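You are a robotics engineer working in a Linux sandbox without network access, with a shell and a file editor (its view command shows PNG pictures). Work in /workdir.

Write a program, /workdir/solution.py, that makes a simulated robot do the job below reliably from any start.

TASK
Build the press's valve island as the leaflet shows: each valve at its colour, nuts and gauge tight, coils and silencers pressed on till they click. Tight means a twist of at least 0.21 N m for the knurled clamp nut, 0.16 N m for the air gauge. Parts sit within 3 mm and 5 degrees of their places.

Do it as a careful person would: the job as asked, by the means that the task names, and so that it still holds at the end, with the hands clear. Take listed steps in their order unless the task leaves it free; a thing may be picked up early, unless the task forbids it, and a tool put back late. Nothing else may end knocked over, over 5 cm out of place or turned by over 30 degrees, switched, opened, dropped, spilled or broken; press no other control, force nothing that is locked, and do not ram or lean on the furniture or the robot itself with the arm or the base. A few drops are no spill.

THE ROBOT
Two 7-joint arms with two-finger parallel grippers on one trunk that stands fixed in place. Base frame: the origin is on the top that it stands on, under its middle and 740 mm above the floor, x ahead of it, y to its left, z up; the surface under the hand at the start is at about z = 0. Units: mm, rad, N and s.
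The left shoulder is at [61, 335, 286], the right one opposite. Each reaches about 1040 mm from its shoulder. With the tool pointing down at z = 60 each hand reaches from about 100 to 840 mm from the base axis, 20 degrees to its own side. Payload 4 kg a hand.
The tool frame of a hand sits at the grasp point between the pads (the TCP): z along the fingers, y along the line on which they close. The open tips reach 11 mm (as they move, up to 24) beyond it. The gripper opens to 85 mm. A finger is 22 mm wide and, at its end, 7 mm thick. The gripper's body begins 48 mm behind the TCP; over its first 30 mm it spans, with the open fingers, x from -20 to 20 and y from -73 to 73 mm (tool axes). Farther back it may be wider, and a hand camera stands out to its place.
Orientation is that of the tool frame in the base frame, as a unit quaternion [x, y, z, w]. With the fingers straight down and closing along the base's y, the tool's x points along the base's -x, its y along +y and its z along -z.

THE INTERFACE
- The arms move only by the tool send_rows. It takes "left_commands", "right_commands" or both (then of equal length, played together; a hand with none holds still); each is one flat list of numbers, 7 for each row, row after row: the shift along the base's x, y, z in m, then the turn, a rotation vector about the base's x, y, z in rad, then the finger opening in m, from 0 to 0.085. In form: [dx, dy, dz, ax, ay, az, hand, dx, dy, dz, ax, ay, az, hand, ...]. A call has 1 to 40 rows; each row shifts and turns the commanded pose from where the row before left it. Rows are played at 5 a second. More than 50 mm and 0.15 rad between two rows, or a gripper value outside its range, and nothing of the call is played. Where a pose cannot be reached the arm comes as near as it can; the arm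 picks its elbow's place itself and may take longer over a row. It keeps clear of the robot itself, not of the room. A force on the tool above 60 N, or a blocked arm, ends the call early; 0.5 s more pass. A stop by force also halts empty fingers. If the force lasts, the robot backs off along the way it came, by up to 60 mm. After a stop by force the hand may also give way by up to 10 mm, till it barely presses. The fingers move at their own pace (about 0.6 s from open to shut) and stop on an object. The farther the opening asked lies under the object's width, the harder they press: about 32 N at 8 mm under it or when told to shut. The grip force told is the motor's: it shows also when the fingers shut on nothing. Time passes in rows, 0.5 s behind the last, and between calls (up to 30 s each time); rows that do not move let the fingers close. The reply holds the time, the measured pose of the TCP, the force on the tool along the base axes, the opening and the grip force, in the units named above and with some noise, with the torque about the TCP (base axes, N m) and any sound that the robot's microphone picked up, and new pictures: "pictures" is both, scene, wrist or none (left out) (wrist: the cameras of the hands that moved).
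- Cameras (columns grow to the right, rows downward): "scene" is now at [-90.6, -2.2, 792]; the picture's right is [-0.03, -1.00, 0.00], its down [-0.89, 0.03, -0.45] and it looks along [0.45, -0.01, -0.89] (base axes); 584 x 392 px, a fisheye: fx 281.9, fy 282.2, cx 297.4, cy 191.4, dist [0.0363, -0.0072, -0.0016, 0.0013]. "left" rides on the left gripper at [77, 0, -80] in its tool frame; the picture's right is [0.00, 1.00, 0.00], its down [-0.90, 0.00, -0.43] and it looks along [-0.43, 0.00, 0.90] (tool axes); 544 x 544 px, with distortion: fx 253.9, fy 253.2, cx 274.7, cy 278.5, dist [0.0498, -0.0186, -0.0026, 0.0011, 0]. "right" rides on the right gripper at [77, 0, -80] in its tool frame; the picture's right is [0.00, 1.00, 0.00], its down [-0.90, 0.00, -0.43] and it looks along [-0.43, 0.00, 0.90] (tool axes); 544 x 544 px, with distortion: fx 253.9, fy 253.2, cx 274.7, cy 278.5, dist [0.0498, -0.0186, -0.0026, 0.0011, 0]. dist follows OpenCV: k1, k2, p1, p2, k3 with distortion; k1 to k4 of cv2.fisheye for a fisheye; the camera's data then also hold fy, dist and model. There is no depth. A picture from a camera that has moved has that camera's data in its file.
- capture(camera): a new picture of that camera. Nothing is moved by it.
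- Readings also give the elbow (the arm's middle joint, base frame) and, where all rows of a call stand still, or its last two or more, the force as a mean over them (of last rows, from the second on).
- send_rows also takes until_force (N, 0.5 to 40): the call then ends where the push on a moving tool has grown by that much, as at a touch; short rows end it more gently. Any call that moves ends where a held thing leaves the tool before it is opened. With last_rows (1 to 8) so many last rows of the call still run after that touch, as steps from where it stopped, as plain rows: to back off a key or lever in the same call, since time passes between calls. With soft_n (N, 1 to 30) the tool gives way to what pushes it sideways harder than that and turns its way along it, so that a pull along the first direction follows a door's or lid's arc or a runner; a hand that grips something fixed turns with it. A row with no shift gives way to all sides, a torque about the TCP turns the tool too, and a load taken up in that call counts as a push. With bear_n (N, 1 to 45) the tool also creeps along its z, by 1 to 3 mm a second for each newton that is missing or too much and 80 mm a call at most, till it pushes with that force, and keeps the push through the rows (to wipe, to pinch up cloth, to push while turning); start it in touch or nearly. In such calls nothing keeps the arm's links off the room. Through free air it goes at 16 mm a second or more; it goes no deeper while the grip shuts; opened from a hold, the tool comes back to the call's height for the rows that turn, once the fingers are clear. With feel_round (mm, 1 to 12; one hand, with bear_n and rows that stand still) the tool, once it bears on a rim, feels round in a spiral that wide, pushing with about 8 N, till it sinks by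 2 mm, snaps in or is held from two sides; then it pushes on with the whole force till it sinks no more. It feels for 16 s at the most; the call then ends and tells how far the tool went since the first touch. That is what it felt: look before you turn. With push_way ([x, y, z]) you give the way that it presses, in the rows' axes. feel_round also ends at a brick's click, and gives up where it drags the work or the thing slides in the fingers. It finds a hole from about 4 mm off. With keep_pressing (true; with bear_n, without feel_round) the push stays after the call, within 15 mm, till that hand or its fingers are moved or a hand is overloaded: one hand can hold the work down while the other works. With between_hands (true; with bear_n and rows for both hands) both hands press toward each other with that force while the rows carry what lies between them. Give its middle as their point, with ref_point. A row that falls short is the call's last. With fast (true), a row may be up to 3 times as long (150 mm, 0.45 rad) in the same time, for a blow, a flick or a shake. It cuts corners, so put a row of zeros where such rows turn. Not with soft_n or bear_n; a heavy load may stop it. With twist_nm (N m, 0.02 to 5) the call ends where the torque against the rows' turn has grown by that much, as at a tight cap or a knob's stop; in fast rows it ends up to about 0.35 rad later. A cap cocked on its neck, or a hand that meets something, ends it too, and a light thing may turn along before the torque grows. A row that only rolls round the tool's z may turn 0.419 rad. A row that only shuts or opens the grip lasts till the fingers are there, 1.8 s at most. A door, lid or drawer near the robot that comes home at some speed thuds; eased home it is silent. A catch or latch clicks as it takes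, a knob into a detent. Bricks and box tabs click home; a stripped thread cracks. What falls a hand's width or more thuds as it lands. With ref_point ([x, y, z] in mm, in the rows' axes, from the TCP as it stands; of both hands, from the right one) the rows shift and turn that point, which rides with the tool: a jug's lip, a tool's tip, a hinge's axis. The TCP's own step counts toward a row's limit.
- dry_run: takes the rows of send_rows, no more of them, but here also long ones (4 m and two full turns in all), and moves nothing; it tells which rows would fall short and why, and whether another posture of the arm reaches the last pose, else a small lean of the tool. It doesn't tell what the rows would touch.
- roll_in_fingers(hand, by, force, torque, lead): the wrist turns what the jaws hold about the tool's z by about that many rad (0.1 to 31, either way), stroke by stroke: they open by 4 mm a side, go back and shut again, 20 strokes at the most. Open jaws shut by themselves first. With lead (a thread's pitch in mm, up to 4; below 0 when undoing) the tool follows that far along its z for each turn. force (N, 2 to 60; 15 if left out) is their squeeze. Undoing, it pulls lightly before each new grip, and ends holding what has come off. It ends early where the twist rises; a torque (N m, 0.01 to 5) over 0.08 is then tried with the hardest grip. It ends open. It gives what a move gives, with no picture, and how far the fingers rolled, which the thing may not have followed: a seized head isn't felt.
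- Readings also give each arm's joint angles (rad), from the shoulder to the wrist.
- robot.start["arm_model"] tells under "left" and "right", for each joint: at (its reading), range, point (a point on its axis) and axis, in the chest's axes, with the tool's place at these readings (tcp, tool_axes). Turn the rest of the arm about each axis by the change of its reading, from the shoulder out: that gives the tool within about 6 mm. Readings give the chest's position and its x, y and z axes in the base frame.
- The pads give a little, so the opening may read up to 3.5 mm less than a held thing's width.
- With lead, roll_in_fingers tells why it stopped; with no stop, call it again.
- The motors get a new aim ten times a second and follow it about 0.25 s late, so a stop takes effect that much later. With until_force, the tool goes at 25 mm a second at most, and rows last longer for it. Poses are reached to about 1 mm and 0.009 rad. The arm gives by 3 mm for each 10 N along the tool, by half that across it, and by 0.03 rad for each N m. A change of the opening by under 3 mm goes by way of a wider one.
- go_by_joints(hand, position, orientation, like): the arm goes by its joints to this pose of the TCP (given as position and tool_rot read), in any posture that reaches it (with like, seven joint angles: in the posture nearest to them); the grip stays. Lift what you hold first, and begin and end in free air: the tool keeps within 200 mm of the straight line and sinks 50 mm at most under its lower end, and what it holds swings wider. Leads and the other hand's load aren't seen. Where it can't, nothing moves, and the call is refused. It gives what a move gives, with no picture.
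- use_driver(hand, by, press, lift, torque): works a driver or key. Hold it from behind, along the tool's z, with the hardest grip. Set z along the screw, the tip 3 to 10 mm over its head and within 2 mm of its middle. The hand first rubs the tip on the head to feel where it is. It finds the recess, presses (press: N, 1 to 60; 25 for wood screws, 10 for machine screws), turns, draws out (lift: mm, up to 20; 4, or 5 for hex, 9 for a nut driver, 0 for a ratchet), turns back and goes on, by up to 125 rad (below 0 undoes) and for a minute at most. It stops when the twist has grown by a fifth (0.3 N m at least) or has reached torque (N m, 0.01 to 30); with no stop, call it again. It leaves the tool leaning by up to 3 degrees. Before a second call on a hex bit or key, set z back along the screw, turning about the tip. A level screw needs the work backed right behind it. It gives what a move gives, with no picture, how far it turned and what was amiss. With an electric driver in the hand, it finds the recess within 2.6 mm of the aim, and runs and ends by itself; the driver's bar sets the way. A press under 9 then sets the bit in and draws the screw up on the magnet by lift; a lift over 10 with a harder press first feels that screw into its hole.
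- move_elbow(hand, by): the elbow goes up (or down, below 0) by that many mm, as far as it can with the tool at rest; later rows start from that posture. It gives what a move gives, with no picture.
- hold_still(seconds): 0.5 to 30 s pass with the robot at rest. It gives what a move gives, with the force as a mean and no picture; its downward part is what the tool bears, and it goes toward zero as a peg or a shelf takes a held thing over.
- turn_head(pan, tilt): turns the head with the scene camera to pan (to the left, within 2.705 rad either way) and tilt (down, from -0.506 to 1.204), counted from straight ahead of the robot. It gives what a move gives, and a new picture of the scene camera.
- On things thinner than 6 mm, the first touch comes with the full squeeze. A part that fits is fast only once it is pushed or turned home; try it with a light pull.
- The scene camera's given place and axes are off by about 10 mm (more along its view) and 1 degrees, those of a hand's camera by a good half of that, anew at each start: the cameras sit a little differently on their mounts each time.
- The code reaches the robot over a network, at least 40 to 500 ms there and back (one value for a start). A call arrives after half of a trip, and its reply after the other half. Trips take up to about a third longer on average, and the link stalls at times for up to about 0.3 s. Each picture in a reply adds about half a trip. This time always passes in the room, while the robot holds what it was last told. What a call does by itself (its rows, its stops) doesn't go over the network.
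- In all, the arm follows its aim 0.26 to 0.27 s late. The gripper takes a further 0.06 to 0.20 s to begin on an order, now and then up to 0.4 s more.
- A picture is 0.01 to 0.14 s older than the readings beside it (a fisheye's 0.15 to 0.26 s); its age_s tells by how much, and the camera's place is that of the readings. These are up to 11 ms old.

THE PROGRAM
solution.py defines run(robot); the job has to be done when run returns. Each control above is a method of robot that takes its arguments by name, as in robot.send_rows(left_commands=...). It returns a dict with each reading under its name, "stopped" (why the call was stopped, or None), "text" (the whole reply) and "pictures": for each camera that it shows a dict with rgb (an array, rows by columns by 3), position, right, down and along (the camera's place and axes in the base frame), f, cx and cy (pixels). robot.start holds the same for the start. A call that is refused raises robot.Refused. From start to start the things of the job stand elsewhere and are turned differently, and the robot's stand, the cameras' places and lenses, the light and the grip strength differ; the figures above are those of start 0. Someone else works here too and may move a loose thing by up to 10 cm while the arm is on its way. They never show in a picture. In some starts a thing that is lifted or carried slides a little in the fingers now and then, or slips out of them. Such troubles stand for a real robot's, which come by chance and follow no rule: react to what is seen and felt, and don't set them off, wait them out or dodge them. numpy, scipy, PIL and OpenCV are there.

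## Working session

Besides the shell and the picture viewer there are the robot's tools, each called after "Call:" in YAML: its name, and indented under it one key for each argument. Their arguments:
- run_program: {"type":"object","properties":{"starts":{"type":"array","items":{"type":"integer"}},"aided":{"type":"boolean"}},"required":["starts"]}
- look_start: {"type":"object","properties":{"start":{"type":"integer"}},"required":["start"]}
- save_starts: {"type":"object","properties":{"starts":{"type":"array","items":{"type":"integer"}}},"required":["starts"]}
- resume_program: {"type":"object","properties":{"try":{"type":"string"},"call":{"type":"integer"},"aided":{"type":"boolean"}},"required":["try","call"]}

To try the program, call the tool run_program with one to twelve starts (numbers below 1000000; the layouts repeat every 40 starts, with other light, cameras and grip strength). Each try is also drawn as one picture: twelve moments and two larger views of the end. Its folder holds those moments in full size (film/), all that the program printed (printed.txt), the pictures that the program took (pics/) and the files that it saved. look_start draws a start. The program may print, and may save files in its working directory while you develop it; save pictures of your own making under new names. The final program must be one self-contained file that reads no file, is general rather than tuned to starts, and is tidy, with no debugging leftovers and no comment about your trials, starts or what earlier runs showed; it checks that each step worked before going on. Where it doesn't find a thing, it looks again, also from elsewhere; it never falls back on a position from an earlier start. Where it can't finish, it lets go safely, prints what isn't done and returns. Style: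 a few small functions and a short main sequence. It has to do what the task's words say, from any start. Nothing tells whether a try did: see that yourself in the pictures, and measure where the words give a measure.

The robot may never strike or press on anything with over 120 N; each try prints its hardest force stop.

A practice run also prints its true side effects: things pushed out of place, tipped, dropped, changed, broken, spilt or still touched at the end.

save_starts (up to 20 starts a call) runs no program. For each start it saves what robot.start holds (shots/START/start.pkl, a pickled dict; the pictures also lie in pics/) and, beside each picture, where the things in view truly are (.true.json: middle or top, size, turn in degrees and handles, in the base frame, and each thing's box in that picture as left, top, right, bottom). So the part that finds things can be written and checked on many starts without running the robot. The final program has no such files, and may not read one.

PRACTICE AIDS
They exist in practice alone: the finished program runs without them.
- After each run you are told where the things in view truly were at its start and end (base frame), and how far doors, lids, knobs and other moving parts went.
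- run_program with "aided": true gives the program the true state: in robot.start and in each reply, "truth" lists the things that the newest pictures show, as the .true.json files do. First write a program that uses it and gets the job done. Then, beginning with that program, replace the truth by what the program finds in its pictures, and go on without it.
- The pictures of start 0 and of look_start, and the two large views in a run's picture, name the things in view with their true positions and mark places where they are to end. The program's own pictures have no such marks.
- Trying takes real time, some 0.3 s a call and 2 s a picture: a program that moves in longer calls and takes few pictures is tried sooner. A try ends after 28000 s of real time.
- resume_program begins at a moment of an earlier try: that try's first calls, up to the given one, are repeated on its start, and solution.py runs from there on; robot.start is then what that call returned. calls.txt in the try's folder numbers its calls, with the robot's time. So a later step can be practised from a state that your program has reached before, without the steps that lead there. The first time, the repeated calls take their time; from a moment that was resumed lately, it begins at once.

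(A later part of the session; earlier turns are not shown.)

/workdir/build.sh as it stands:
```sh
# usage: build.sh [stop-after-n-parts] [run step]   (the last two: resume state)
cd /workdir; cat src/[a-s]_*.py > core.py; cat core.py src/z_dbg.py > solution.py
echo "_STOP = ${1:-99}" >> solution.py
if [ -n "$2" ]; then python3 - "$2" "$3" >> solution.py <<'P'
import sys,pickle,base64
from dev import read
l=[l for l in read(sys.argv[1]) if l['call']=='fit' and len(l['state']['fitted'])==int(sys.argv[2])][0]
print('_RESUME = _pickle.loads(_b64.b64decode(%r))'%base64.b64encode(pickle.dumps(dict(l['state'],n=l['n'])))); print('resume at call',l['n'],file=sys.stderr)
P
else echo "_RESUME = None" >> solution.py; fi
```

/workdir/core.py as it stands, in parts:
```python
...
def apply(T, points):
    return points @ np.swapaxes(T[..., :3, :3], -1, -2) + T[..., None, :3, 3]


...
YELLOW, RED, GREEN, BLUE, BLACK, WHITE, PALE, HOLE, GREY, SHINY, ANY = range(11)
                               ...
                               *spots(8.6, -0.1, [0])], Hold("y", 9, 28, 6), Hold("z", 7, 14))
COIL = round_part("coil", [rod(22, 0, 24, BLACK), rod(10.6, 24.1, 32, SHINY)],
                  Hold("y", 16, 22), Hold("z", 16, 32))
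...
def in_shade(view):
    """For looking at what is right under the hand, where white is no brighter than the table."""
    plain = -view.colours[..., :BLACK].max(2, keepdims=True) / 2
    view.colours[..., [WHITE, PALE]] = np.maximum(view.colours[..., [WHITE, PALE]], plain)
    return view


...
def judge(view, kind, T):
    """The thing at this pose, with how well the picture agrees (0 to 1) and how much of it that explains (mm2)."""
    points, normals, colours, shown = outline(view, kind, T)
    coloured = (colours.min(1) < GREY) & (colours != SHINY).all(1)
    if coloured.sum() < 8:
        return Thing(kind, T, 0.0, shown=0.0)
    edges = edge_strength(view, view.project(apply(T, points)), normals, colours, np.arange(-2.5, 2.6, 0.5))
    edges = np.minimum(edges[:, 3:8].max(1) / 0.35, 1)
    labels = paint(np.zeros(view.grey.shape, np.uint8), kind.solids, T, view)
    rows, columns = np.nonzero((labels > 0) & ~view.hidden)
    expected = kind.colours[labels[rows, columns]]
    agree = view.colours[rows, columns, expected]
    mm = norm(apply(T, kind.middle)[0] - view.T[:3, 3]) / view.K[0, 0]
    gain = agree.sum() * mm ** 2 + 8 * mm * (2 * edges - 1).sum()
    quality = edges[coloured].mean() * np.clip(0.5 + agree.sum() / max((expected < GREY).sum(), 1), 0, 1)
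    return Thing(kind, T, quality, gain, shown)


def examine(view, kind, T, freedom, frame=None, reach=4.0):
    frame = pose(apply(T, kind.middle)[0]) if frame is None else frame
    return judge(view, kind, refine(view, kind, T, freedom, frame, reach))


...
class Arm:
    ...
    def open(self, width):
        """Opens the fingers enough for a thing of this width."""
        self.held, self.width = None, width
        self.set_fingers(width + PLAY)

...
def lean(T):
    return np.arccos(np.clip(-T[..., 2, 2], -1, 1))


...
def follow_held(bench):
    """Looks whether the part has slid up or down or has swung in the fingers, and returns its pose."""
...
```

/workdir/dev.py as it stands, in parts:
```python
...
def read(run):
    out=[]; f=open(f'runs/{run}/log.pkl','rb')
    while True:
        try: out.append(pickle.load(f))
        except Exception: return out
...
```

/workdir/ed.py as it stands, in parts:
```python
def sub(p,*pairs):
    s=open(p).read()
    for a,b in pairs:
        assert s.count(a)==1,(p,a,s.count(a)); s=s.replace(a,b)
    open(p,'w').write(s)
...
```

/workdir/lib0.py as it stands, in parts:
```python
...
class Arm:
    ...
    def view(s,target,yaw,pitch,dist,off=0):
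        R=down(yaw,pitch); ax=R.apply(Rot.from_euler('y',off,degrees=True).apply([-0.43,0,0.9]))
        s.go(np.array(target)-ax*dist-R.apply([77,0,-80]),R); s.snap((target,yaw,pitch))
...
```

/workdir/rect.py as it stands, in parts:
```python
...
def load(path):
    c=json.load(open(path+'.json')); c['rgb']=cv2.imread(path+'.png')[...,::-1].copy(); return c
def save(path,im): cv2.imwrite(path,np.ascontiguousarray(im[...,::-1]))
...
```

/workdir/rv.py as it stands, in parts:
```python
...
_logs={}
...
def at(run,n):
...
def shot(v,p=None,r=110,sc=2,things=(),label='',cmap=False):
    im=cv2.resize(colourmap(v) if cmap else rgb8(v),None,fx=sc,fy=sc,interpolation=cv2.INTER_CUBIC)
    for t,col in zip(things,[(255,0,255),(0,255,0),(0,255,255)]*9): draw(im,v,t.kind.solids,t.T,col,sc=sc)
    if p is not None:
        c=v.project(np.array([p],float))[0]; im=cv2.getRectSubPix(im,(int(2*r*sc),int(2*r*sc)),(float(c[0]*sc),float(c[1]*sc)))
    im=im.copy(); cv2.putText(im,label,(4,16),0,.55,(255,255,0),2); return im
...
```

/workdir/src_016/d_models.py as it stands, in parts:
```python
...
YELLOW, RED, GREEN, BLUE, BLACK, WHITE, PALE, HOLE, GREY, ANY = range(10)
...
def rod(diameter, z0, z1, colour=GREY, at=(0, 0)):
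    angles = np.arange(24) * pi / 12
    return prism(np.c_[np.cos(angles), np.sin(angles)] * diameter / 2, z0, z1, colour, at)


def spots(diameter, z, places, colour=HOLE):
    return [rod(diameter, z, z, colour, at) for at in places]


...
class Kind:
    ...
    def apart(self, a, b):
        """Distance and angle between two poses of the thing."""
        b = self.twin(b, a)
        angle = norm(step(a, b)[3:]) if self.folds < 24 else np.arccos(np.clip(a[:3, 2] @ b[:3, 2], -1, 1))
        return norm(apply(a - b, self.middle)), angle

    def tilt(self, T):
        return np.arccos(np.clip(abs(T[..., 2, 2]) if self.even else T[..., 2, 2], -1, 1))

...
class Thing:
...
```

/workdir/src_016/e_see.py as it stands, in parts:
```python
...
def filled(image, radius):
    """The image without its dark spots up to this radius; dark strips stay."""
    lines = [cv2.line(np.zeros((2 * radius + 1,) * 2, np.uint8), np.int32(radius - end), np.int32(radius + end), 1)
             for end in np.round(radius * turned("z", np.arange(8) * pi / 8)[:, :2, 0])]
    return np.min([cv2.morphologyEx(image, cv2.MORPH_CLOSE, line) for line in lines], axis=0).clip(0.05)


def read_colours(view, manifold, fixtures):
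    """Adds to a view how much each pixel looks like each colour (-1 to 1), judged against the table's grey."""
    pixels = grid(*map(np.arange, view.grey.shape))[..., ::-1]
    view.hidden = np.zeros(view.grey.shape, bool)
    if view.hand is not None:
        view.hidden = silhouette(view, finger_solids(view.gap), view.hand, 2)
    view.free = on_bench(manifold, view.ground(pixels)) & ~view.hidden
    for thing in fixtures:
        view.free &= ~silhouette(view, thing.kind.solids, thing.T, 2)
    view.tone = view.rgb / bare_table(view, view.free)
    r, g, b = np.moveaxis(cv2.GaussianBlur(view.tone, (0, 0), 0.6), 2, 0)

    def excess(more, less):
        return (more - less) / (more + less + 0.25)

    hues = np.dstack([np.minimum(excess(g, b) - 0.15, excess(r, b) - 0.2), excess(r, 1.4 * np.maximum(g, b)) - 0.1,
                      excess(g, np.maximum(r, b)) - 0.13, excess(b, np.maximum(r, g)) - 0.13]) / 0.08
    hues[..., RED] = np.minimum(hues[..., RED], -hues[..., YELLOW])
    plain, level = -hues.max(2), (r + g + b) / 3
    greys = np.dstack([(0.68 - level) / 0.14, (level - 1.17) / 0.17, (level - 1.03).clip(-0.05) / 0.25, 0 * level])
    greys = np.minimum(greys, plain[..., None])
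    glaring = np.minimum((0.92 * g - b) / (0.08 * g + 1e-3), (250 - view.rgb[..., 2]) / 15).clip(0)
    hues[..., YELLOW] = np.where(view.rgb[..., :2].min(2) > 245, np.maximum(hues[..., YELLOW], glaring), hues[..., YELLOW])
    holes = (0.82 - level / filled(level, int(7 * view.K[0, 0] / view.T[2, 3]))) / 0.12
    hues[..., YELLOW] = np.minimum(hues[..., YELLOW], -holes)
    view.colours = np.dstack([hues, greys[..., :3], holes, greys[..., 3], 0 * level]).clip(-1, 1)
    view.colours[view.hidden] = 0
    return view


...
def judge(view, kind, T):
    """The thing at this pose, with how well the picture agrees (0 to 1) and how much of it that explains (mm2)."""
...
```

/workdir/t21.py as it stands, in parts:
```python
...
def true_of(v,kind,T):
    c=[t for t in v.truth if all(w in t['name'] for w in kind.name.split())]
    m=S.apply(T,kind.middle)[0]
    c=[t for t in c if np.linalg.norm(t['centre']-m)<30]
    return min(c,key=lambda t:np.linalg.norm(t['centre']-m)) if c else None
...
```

View /workdir/pics/m.png

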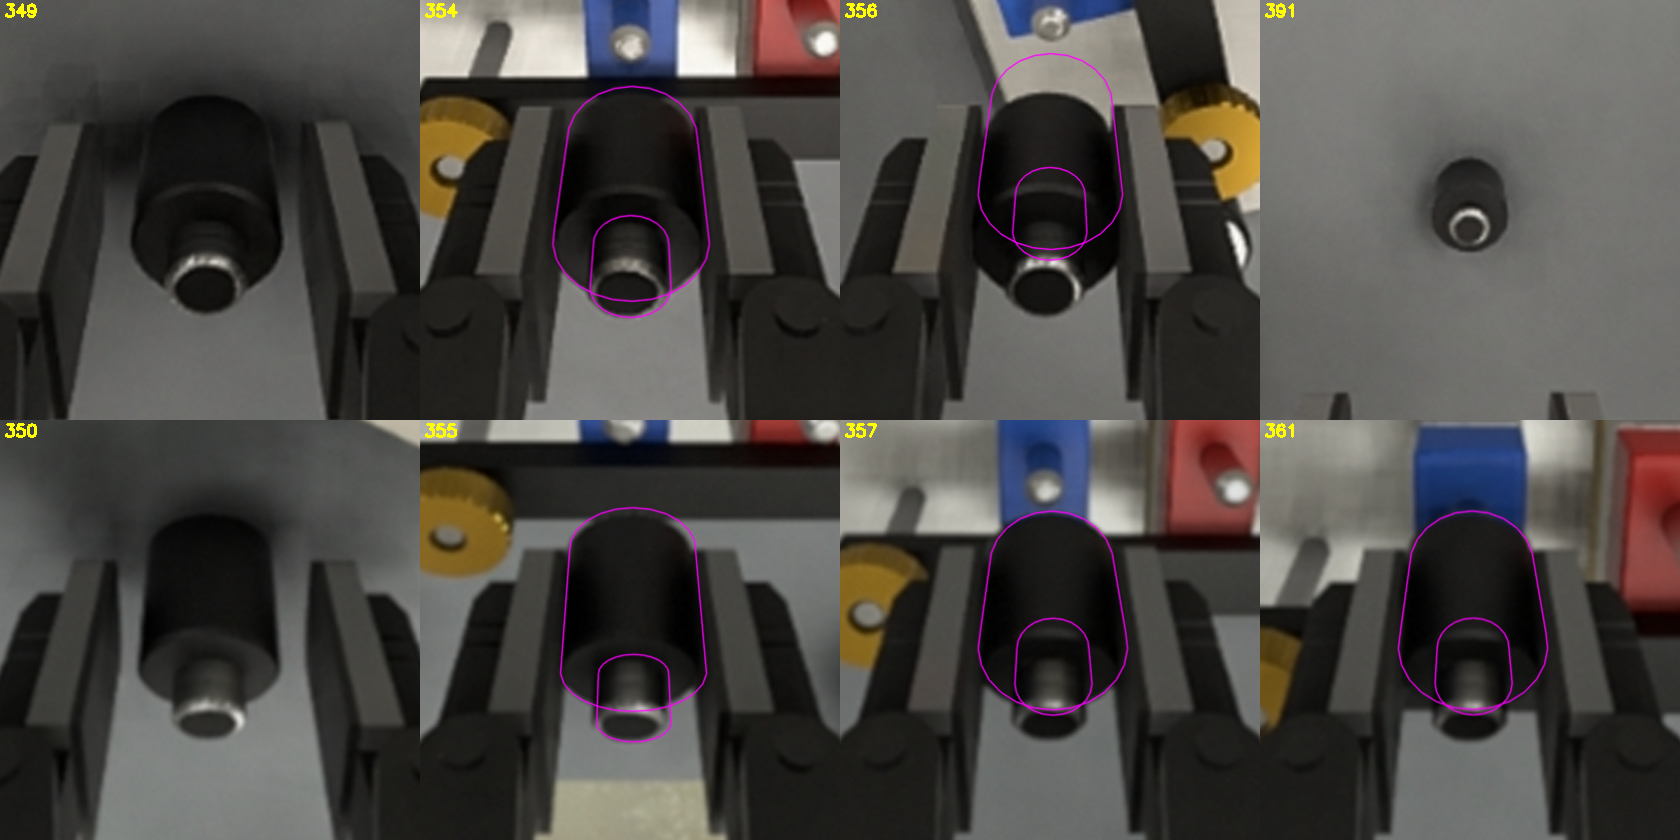

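```bash
cd /workdir && cat t21.py t28.py t25.py dev.py ed.py
```

```text
"prior in-hand pose against truth at the first look after each grip"
from rv import *
import glob
def firsts(pat):
  for run in sorted(p.split('/')[1] for p in glob.glob('runs/'+pat)):
    fresh=False
    for l in read(run):
        if l['call']=='fit': continue
        if 'grip' in l['stack']: fresh=True
        if fresh and 'follow_held' in l['stack']: fresh=False; yield run,l['n']
def true_of(v,kind,T):
    c=[t for t in v.truth if all(w in t['name'] for w in kind.name.split())]
    m=S.apply(T,kind.middle)[0]
    c=[t for t in c if np.linalg.norm(t['centre']-m)<30]
    return min(c,key=lambda t:np.linalg.norm(t['centre']-m)) if c else None
if __name__=='__main__':
  for run,n in firsts(sys.argv[1]):
    b,v=at(run,n); a=b.arm; k=a.held.kind; was=a.T@a.held.T; t=true_of(v,k,was); T=S.follow_held(b)
    d=None if t is None else (t['centre']-S.apply(was,k.middle)[0])@a.T[:3,:3]
    e=S.apply(T-was,k.middle)[0]@a.T[:3,:3]; ang=np.degrees(k.apart(T,was)[1]); q=S.judge(v,k,was).quality
    odd=t is not None and (np.linalg.norm(d)>1.6 or abs(t['tilt']-np.degrees(k.tilt(was)))>2) or np.linalg.norm(e)>1 or ang>1.5 or q<0.7
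    if odd or len(sys.argv)>2: print(run[4:],n,k.name.split()[-1],'w%d l%.0f'%(a.width,np.degrees(S.lean(a.T))),'true',d,t and t['tilt'],'prior tilt %.0f q%.2f'%(np.degrees(k.tilt(was)),q),'est',e,'%.0f q%.2f'%(ang,a.held.quality))
"re-run find_on_seat's / pick's examine on logged pictures: t28.py PATTERN word seat|pick"
from rv import *
import glob, rv
pat,w,mode=sys.argv[1:4]; k=[k for k in S.PARTS if w in k.name][0]; ims=[]
for run in sorted(p.split('/')[1] for p in glob.glob('runs/'+pat)):
    L=read(run); out=[]; step=None
    for l in L:
        if l['call']=='fit': step=l; continue
        if not l['r'].get('pictures') or not l['state'] or step is None: continue
        if mode=='seat' and l['stack'][-3]=='find_on_seat':
            b,v=at(run,l['n']); seats=[s for s in S.seats_on(b.manifold,list(S.VALVES.values())) if s.kind is k]
            s=min(seats,key=lambda s:np.linalg.norm((s.T-b.arm.T)[:2,3]))
            if np.linalg.norm((s.T-b.arm.T)[:2,3])>15 or len(b.fitted)<int(sys.argv[4]) or len(b.fitted)>int(sys.argv[5]): continue
            e=max((S.examine(v,k,S.raised(s.T,z),S.ON_SEAT) for z in np.arange(0,s.entry+3,4)),key=lambda t:t.quality)
            tr=[t for t in v.truth if w in t['name'] and np.linalg.norm((t['centre']-s.T[:3,3])[:2])<5]; out.append('%d q%.2f %.1f (%s)'%(l['n'],e.quality,(e.T-s.T)[2,3],tr and tr[0]['foot_top_z'][0]-s.T[2,3]))
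            ims.append(cv2.resize(shot(v,e.middle,r=50,sc=4,things=[e],label=out[-1]),(300,300)))
        if mode=='pick' and l['stack'][-3]=='pick':
            b,v=at(run,l['n']); c=[t for t in b.loose if t.kind is k and np.linalg.norm((t.middle-b.arm.T[:3,3])[:2])<25]
            if not c: continue
            e=S.examine(S.in_shade(v),k,c[0].T,S.ON_TABLE/2,reach=7); far=S.examine(v,k,S.pose((25,25,0))@c[0].T,S.ON_TABLE/2,reach=7)
            out.append('%d q%.2f (%.2f) %.1f'%(l['n'],e.quality,far.quality,k.apart(e.T,c[0].T)[0]))
            if len(out)<4: ims.append(cv2.resize(shot(v,e.middle,r=90,sc=2,things=[e],label=out[-1]),(300,300)))
    print(run,' | '.join(out)); rv._logs.clear()
save('pics/m.png',mont(ims[:20],5))
"recognition over all observe pictures: t25.py PATTERN"
from rv import *
import glob,collections
from multiprocessing import Pool
def one(run):
    out=[]; cnt=collections.Counter(); rack=None; last=None
    L=[l for l in read(run) if l['call']!='fit' and l['r'].get('pictures') and 'observe' in l['stack']]
    for l in L:
        b,v=at(run,l['n'])
        key=(b.arm.T[:3,3]/20).round().tolist()
        if key==last or l['n']>MAXN: continue
        last=key
        b.loose=[]; b.rack=b.rack or rack; F=b.observe(); rack=b.rack; TR=[t for t in v.truth if t['name']!='leaflet']
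        plan=S.Plan(v,v.free); hit=[]
        for t in F:
            m=min(TR,key=lambda u:np.linalg.norm(np.array(u['centre'])-t.middle)) if TR else None
            d=np.linalg.norm(m['centre']-t.middle) if m else 999
            tl=m and (min(m['tilt'],180-m['tilt']) if t.kind.even else m['tilt'])
            ok=m and all(w in m['name'] for w in t.kind.name.split()) and d<10 and abs(np.degrees(t.kind.tilt(t.T))-tl)<30
            if ok: hit.append(m); cnt['ok']+=1
            elif len(v.truth)<16 or d<15: cnt['false']+=1; out.append('%s #%d FALSE %s %s t%.0f q%.2f near %s %.0f t%s dist %.0f'%(run[4:],l['n'],t.kind.name,t.middle.round(),np.degrees(t.kind.tilt(t.T)),t.quality,m and m['name'],d,m and m['tilt'],np.linalg.norm(t.middle-v.T[:3,3])))
        for m in TR:
            c=np.array(m['centre'],float); ring=c+S.level_grid((-30,0,30),(-30,0,30),0)
            if not any(m is h for h in hit) and c[2]<32 and not b.over_manifold(c) and plan.covers(ring).all() and any(k.name in m['name'] for k in S.PARTS):
                cnt['miss']+=1; out.append('%s #%d MISS %s %s t%d dist %.0f'%(run[4:],l['n'],m['name'],c,m['tilt'],np.linalg.norm(c-v.T[:3,3])))
    return out,cnt
MAXN=int(sys.argv[2]) if len(sys.argv)>2 else 9999
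if __name__=='__main__':
  tot=collections.Counter()
  for out,c in Pool(2).imap(one,sorted(p.split('/')[1] for p in glob.glob('runs/'+sys.argv[1]))): tot+=c; print('\n'.join(out))
  print(tot)
import pickle, numpy as np, cv2, sys
from rect import grid as mont, save
def read(run):
    out=[]; f=open(f'runs/{run}/log.pkl','rb')
    while True:
        try: out.append(pickle.load(f))
        except Exception: return out
def pics(run):
    "list of (hand, reply) for the replies with pictures"
    return [(list(l['r']['pictures'])[0],l['r']) for l in read(run) if l['r'].get('pictures')]
def views(S,run):
    from scipy.spatial.transform import Rotation
    V=[]
    for h,r in pics(run):
        if h=='scene': v=S.View(r['pictures'][h])
        else: v=S.View(r['pictures'][h],S.pose(r[h+'_position'],Rotation.from_quat(r[h+'_tool_rot']).as_rotvec()),r[h+'_finger_gap'])
        v.name=h; v.truth=r.get('truth'); v.reply=r; V.append(v)
    return V
if __name__=='__main__':
    P=pics(sys.argv[1]); cols=int(sys.argv[2]); sc=float(sys.argv[3]); ims=[]
    for i in map(int,sys.argv[4:]):
        h,r=P[i]; im=r['pictures'][h]['rgb']; im=im if h=='scene' else im[::-1,::-1]
        im=cv2.resize(im,None,fx=sc,fy=sc,interpolation=cv2.INTER_AREA); cv2.putText(im,str(i),(4,16),0,.6,(255,255,0),2); ims.append(im)
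    save('pics/m.png',mont(ims,cols))
def calibrated(S,s):
    cal=pickle.load(open('cal13.pkl','rb')); V=views(S,f'013_start{s}')
    for v in V[1:]: v.remount(cal[s,v.name][1])
    return V,cal[s,'left'][0]
def alltruth(V,s=None):
    seen={}
    from lst import things
    for t in (things(s) if s is not None else [])+[t for v in V for t in v.truth or []]: seen[t['name'],tuple(t['centre'])]=t
    return list(seen.values())
def planeview(v,o,u,w,ur,wr,res,tick=10):
    a=np.arange(ur[0],ur[1],res); b=np.arange(wr[1],wr[0],-res); A,B=np.meshgrid(a,b)
    P=np.array(o,float)+A[...,None]*np.array(u,float)+B[...,None]*np.array(w,float)
    im=np.clip(v.sample(v.rgb,P),0,255).astype(np.uint8)
    for t in range(int(np.ceil(ur[0]/tick))*tick,int(ur[1]),tick):
        x=int((t-ur[0])/res); cv2.putText(im,str(t),(x-8,im.shape[0]-4),0,.33,(255,255,0))
        for s in range(int(np.ceil(wr[0]/tick))*tick,int(wr[1]),tick): cv2.circle(im,(x,int((wr[1]-s)/res)),1,(255,0,255),-1)
    for t in range(int(np.ceil(wr[0]/tick))*tick,int(wr[1]),tick): cv2.putText(im,str(t),(0,int((wr[1]-t)/res)+4),0,.33,(255,255,0))
    return im
def draw(im,v,solids,T,col=(255,0,255),sc=1):
    import core as S
    for s in solids:
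        h=cv2.convexHull(np.int32(16*(sc*(v.project(S.apply(T,s.corners))+.5)-.5))); cv2.polylines(im,[h],True,col,1,cv2.LINE_AA,4)
def colourmap(v):
    c=v.colours.clip(0,1); pal=np.array([[255,220,0],[255,0,0],[0,255,0],[0,0,255],[-90,-90,-90],[160,160,160]])
    return np.clip(90+c[...,:6]@pal-40*~v.free[...,None],0,255).astype(np.uint8)
def rgb8(v): return np.clip(v.rgb,0,255).astype(np.uint8)
def fakebench(S,s=0):
    class R:
        start=pickle.load(open(f'shots/{s}/start.pkl','rb'))
    return S.Bench(R)
def tname(t): return t.kind.name.split()[-1]
def describe(t,TR):
    m=min(TR,key=lambda u:np.linalg.norm(np.array(u['centre'])-t.middle)); d=t.middle-m['centre']
    ok=all(w in m['name'] for w in t.kind.name.split()) and np.linalg.norm(d)<10 and abs(np.degrees(t.kind.tilt(t.T))-m['tilt'])<30
    yaw=np.degrees(np.arctan2(t.T[1,0],t.T[0,0])); per=360/t.kind.folds
    dy=(yaw-m['yaw']+per/2)%per-per/2
    txt='%s %s %s q%.2f g%.0f s%.2f t%.0f'%('  ' if ok or t.kind.name=='rack' else ' !',t.kind.name,t.middle.round(),t.quality,t.gain,t.shown,np.degrees(t.kind.tilt(t.T)))
    txt+=' %s'%d.round(1)+(' dyaw %.1f'%dy if t.kind.folds<3 else '') if ok else ' near: %s %.0f t%d'%(m['name'],np.linalg.norm(d),m['tilt'])
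    return ok or t.kind.name=='rack',m,txt
def sub(p,*pairs):
    s=open(p).read()
    for a,b in pairs:
        assert s.count(a)==1,(p,a,s.count(a)); s=s.replace(a,b)
    open(p,'w').write(s)
def cut(p,start,end,new):
    s=open(p).read(); i=s.index(start); j=s.index(end,i+len(start)); open(p,'w').write(s[:i]+new+s[j:])
```

```bash
cd /workdir && df -h . | tail -1 && free -g | head -2 && cat > mk.py <<'E'
"compact data set of pictures by purpose: mk.py PATTERN -> ds/<run>.pkl"
from dev import *
import glob,os
os.makedirs('ds',exist_ok=True)
for run in sorted(p.split('/')[1] for p in glob.glob('runs/'+sys.argv[1])):
    fresh=False; out=[]; step=None
    for l in read(run):
        if l['call']=='fit': step=len(l['state']['fitted']); continue
        if 'grip' in l['stack']: fresh=True
        if l['r'].get('pictures') and l['state'] and step is not None:
            why=[s for s in l['stack'] if s in ('follow_held','pick','find_on_seat','observe')]
            if why:
                l['why'],l['step'],l['fresh'],l['run']=why[-1],step,fresh and why[-1]=='follow_held',run; out.append(l)
                if why[-1]=='follow_held': fresh=False
    for why in ('follow_held','pick','find_on_seat'): pickle.dump([l for l in out if l['why']==why],open(f'ds/{run}.{why}','wb'))
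E
python3 mk.py '01[78]_*' && cat >> rv.py <<'E'
def data(why,pat='*'):
    import glob,pickle
    for f in sorted(glob.glob(f'ds/{pat}.{why}')):
        for l in pickle.load(open(f,'rb')): yield l
def at_l(l):
    _logs['_']={0:l}; return at('_',0)
E
python3 - <<'E'
from rv import *
ims=[]
for l in data('follow_held'):
    if l['fresh'] and any(a[3] and a[3][0]=='coil' for a in l['state']['arms']) and l['step']==13:
        b,v=at_l(l); a=b.arm; T=a.T@a.held.T
        ims.append(shot(v,S.apply(T,np.array([0,0,20.]))[0],r=52,sc=3,label=l['run'][4:]))
save('pics/m.png',mont(ims[:15],5))
E
```

```text
/dev/vda        252G  7.8G   74G  10% /
               total        used        free      shared  buff/cache   available
Mem:               3           0           3           0           0           3
```

View /workdir/pics/m.png

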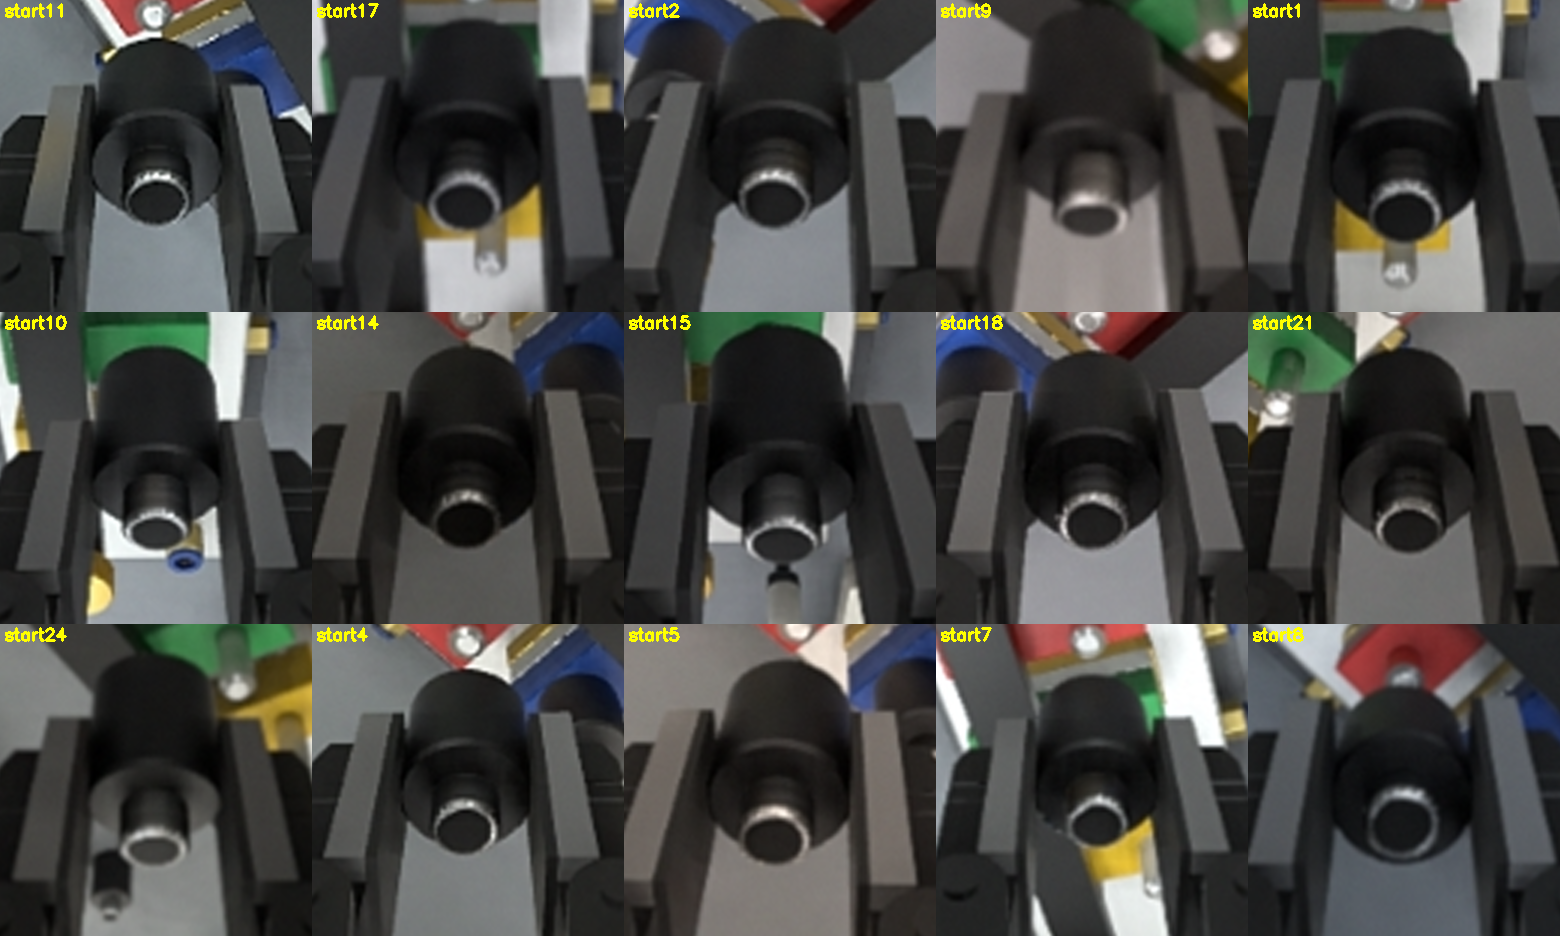

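```bash
cd /workdir && python3 - <<'E'
from ed import *
sub('src/d_models.py',('rod(10.6, 24.1, 32, SHINY)],','rod(10.6, 24.1, 32, SHINY), *spots(8.6, 32.1, [0], BLACK)],'))
sub('src/e_see.py',('(colours != SHINY).all(1)','(colours[:, 0] != SHINY)'),
 ("holes = (0.82 - level / filled(level, int(7 * view.K[0, 0] / view.T[2, 3]))) / 0.12","holes = (0.82 - level / filled(level, int(7 * view.K[0, 0] / max(view.T[2, 3], 110)))) / 0.12"))
E
sh build.sh; cat > t31.py <<'E'
"in-hand check on first looks: t31.py word [show]"
from rv import *
from t21 import true_of
ims=[]; qs=[]
for l in data('follow_held'):
    if l['fresh'] and any(a[3] and sys.argv[1] in a[3][0] for a in l['state']['arms']):
        b,v=at_l(l); a=b.arm; k=a.held.kind; was=a.T@a.held.T; t=true_of(v,k,was); T=S.follow_held(b)
        d=None if t is None else (t['centre']-S.apply(was,k.middle)[0])@a.T[:3,:3]
        e=S.apply(T-was,k.middle)[0]@a.T[:3,:3]; ang=np.degrees(k.apart(T,was)[1]); q=S.judge(v,k,was).quality; qs.append(q)
        odd=t is not None and (np.linalg.norm(d)>2.5 or abs(t['tilt']-np.degrees(k.tilt(was)))>2) or np.linalg.norm(e)>1 or ang>1.5 or q<0.6
        if odd:
            print(l['run'],l['n'],k.name.split()[-1],'w%d l%.0f'%(a.width,np.degrees(S.lean(a.T))),'true',d,t and t['tilt'],'prior tilt %.0f q%.2f'%(np.degrees(k.tilt(was)),q),'est',e,'%.0f q%.2f'%(ang,a.held.quality))
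            ims.append(shot(v,S.apply(T,k.middle)[0],r=52,sc=3,things=[S.Thing(k,was),S.Thing(k,T)],label=l['run'][4:]+' %d'%l['n']))
print(len(qs),np.percentile(qs,[0,10,50]).round(2).tolist()); save('pics/m.png',mont(ims[:15],5))
E
python3 t31.py coil
```

```text
017_start11 443 coil w22 l0 true [1.7 0.2 0. ] 0 prior tilt 0 q0.76 est [-0.   0.   1.1] 0 q0.86
017_start11 488 coil w22 l15 true [ 1.2 -0.5 -0.2] 1 prior tilt 0 q0.53 est [ 0.4 -0.   1.5] 0 q0.81
017_start11 508 coil w22 l15 true [ 2.4  0.4 -0.2] 1 prior tilt 0 q0.20 est [ 0.6 -0.1  2.2] 0 q0.99
017_start17 352 coil w22 l0 true [ 0.8 -0.5  0.7] 0 prior tilt 0 q0.51 est [-0.  -0.   1.6] 0 q0.95
017_start17 372 coil w22 l0 true [ 1.2 -0.5  0.2] 1 prior tilt 0 q0.44 est [-0.  -0.   2.1] 0 q0.92
017_start2 357 coil w22 l0 true [ 2.3  0.4 -0. ] 0 prior tilt 0 q0.33 est [ 0.  -0.   1.4] 0 q0.88
017_start2 378 coil w22 l0 true [1.7 0.  0.4] 0 prior tilt 0 q0.19 est [ 0.  -0.   2.6] 0 q0.92
017_start2 399 coil w22 l15 true [3.  0.2 0.3] 0 prior tilt 0 q0.10 est [ 0.7 -0.   2.5] 0 q0.86
017_start2 440 coil w22 l45 true [ 5.6 -0.1  5.6] 179 prior tilt 0 q0.96 est [-0. -0. -0.] 0 q0.95
017_start2 482 coil w22 l45 true [-5.7  0.7  6.5] 178 prior tilt 0 q0.55 est [ 0.  -0.  -0.5] 4 q0.81
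017_start2 525 coil w22 l30 true [4.4 0.1 7.6] 179 prior tilt 0 q0.52 est [ 0.3 -0.   0.5] 0 q0.68
017_start2 546 coil w22 l30 true [-1.2  0.3  0.4] 179 prior tilt 180 q0.16 est [ 0.  -0.  -0.1] 12 q0.79
017_start2 565 coil w22 l60 true [ 6.5 -0.2  3.7] 179 prior tilt 0 q0.69 est [-0.4 -0.  -0.2] 0 q0.87
017_start9 416 coil w22 l0 true [ 1.4 -0.2  0.3] 0 prior tilt 0 q0.58 est [-0.  -0.   1.5] 0 q0.96
017_start9 435 coil w22 l15 true [ 2.5 -0.3 -0.8] 0 prior tilt 0 q0.39 est [ 0.4 -0.   1.3] 0 q0.79
017_start9 457 coil w22 l15 true [ 2.7  0.1 -0.9] 0 prior tilt 0 q0.21 est [ 0.5 -0.   1.8] 0 q0.81
017_start9 484 coil w22 l15 true [ 2.4 -0.3 -1.6] 0 prior tilt 0 q0.72 est [ 0. -0.  0.] 0 q0.73
018_start1 438 coil w22 l0 true [-0.9 -0.1 -0.1] 0 prior tilt 0 q0.55 est [-0.  -0.  -1.2] 0 q0.81
018_start1 456 coil w22 l0 true [-1.3 -0.2 -0. ] 0 prior tilt 0 q0.55 est [-0.  -0.  -1.4] 0 q0.82
018_start14 354 coil w22 l0 true [-0.8 -0.1 -0.1] 0 prior tilt 0 q0.59 est [-0.  -0.1 -0.6] 0 q0.77
018_start14 400 coil w22 l0 true [-1.3  0.3  7.3] 1 prior tilt 0 q0.08 est [-0.  -0.   5.8] 0 q0.92
018_start18 473 coil w22 l45 true [ 1.2  0.1 -0.2] 2 prior tilt 0 q0.60 est [ 0.1 -0.   0.1] 0 q0.88
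018_start24 398 coil w22 l0 true [-1.1 -0.1  0.1] 0 prior tilt 0 q0.54 est [-0.  -0.  -1.3] 0 q0.87
018_start24 416 coil w22 l0 true [-1.6 -0.1 -1.3] 1 prior tilt 0 q0.36 est [-0.  -0.  -2.2] 0 q0.82
018_start4 340 coil w22 l0 true [ 1.2 -0.  -0.1] 0 prior tilt 0 q0.71 est [-0.  -0.1  1.4] 0 q0.98
018_start7 382 coil w22 l0 true [-0.   0.5  0.7] 0 prior tilt 0 q0.73 est [-0.   0.   1.5] 0 q0.95
018_start8 362 coil w22 l0 true [-0.7  0.   0.1] 0 prior tilt 0 q0.60 est [-0.   0.  -1.1] 0 q0.94
018_start8 408 coil w22 l15 true [-1.9  1.  -0.4] 0 prior tilt 0 q0.71 est [ 0.3 -0.1 -1.5] 0 q0.85
018_start8 456 coil w22 l30 true [-2.3 -0.1  0.8] 0 prior tilt 0 q0.52 est [-0.8  0.  -1.3] 0 q0.76
75 [0.08, 0.37, 0.78]
```

View /workdir/pics/m.png

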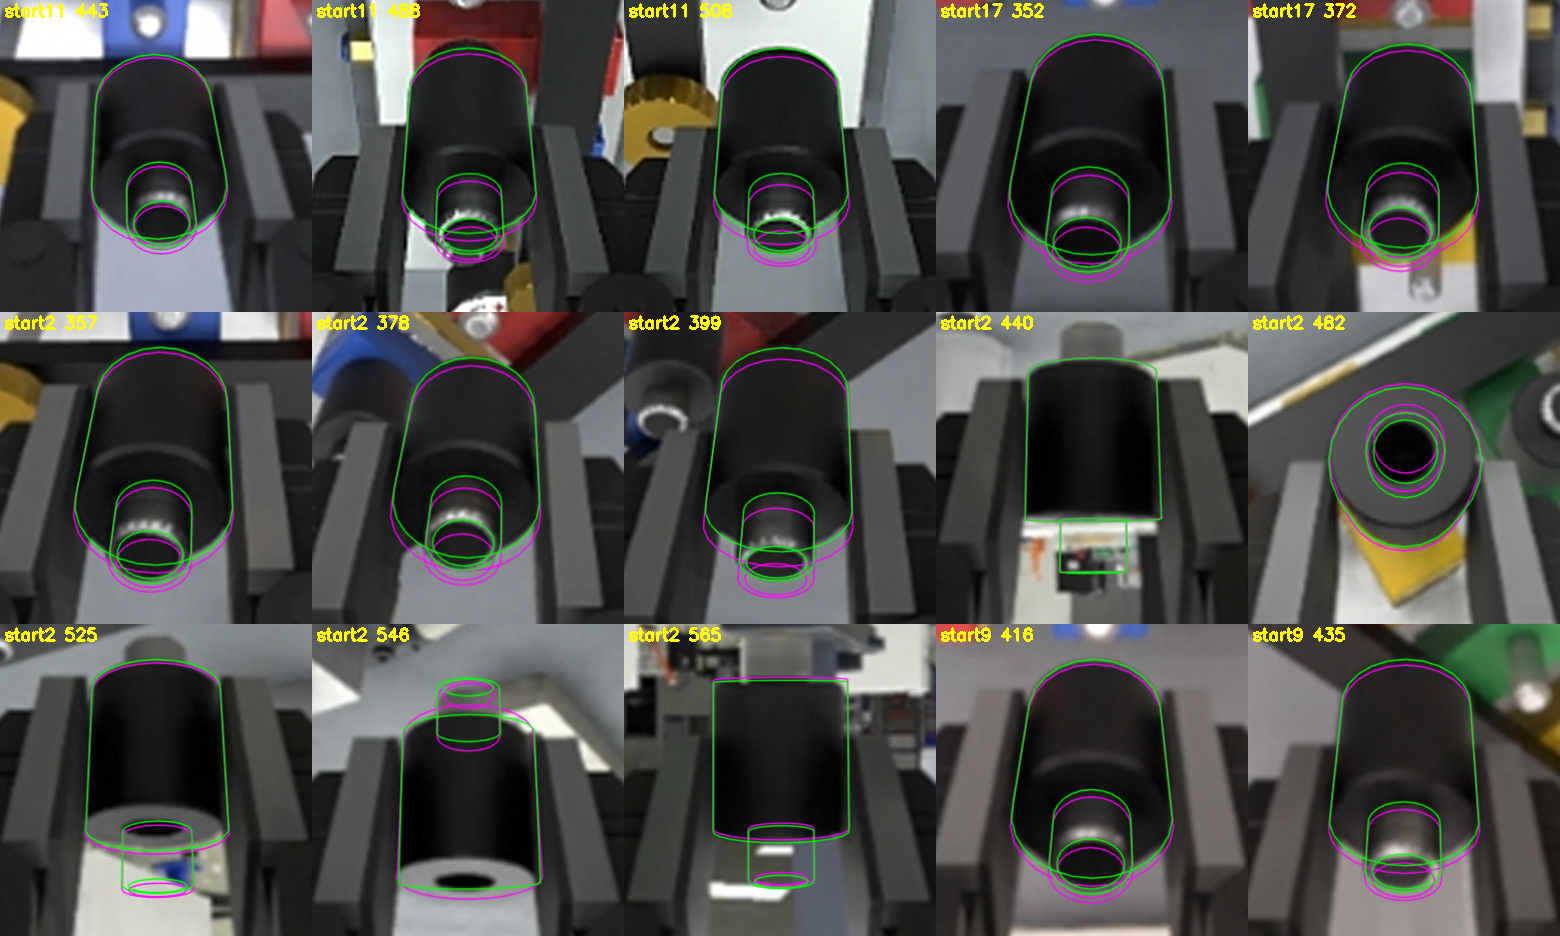

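```bash
cd /workdir && cat > t32.py <<'E'
"pick check against truth"
from rv import *
from t21 import true_of
import collections
R=collections.defaultdict(list)
for l in data('pick'):
    b,v=at_l(l); a=b.arm
    t=min(b.loose,key=lambda t:np.linalg.norm(t.middle-S.apply(a.T,np.array([0,0,15.]))[0])); k=t.kind
    if len(sys.argv)>1 and sys.argv[1] not in k.name: continue
    tr=true_of(v,k,t.T); e=S.examine(S.in_shade(v),k,t.T,S.ON_TABLE/2,reach=7)
    x=a.T[:3,0]*(1,1,0); x/=np.linalg.norm(x)
    gone=tr is None or np.linalg.norm(tr['centre']-t.middle)>6
    if gone or e.quality<0.55: print(l['run'],l['n'],k.name,'GONE' if gone else '','q%.2f'%e.quality,'moved %.1f'%k.apart(e.T,t.T)[0],'lean %.0f'%np.degrees(S.lean(a.T)),'tilt %.0f'%np.degrees(k.tilt(t.T)),tr and tr['tilt'])
    if not gone and k.tilt(t.T)<.1: R[k.name.split()[-1]].append(((t.middle-tr['centre'])@x,(e.middle-tr['centre'])@x,e.quality))
np.set_printoptions(precision=2)
for k,r in R.items(): r=np.array(r); print(k,len(r),'mean',r.mean(0),'sd',r.std(0),'max',abs(r).max(0))
E
python3 t32.py
```

```text
017_start2 433 coil GONE q0.83 moved 0.4 lean 47 tilt 90 90
017_start2 477 coil GONE q0.66 moved 0.9 lean 47 tilt 90 90
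017_start2 520 coil GONE q0.59 moved 0.8 lean 60 tilt 90 90
017_start2 560 coil GONE q0.70 moved 0.5 lean 30 tilt 90 90
017_start9 168 throttle plate GONE q0.00 moved 1.1 lean 0 tilt 0 None
017_start9 524 silencer  q0.52 moved 0.9 lean 15 tilt 90 90
018_start10 246 clamp nut GONE q0.00 moved 1.3 lean 0 tilt 0 None
018_start13 58 air gauge GONE q0.90 moved 0.6 lean 0 tilt 0 None
018_start15 427 silencer  q0.51 moved 0.6 lean 15 tilt 0 0
018_start18 122 throttle plate GONE q0.00 moved 0.2 lean 0 tilt 0 None
018_start24 130 throttle plate GONE q0.00 moved 0.8 lean 0 tilt 0 None
018_start7 54 air gauge GONE q0.03 moved 3.6 lean 0 tilt 0 None
018_start8 497 silencer GONE q0.54 moved 0.4 lean 15 tilt 0 None
gauge 11 mean [0.3  0.22 0.97] sd [0.21 0.32 0.02] max [0.75 0.87 1.  ]
plate 99 mean [-0.02  0.11  0.98] sd [0.45 0.5  0.04] max [1.09 2.02 1.  ]
valve 75 mean [0.24 0.86 0.92] sd [0.74 0.84 0.05] max [2.91 3.67 0.99]
bar 16 mean [-0.12 -0.15  0.76] sd [0.29 0.48 0.05] max [0.67 0.92 0.87]
nut 32 mean [-0.21  0.06  0.98] sd [0.44 0.48 0.01] max [1.37 1.13 1.  ]
coil 69 mean [-0.23  0.14  0.88] sd [0.49 0.46 0.07] max [1.8  1.22 1.  ]
silencer 26 mean [-0.06 -0.55  0.63] sd [0.33 0.45 0.05] max [0.56 1.42 0.72]
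```

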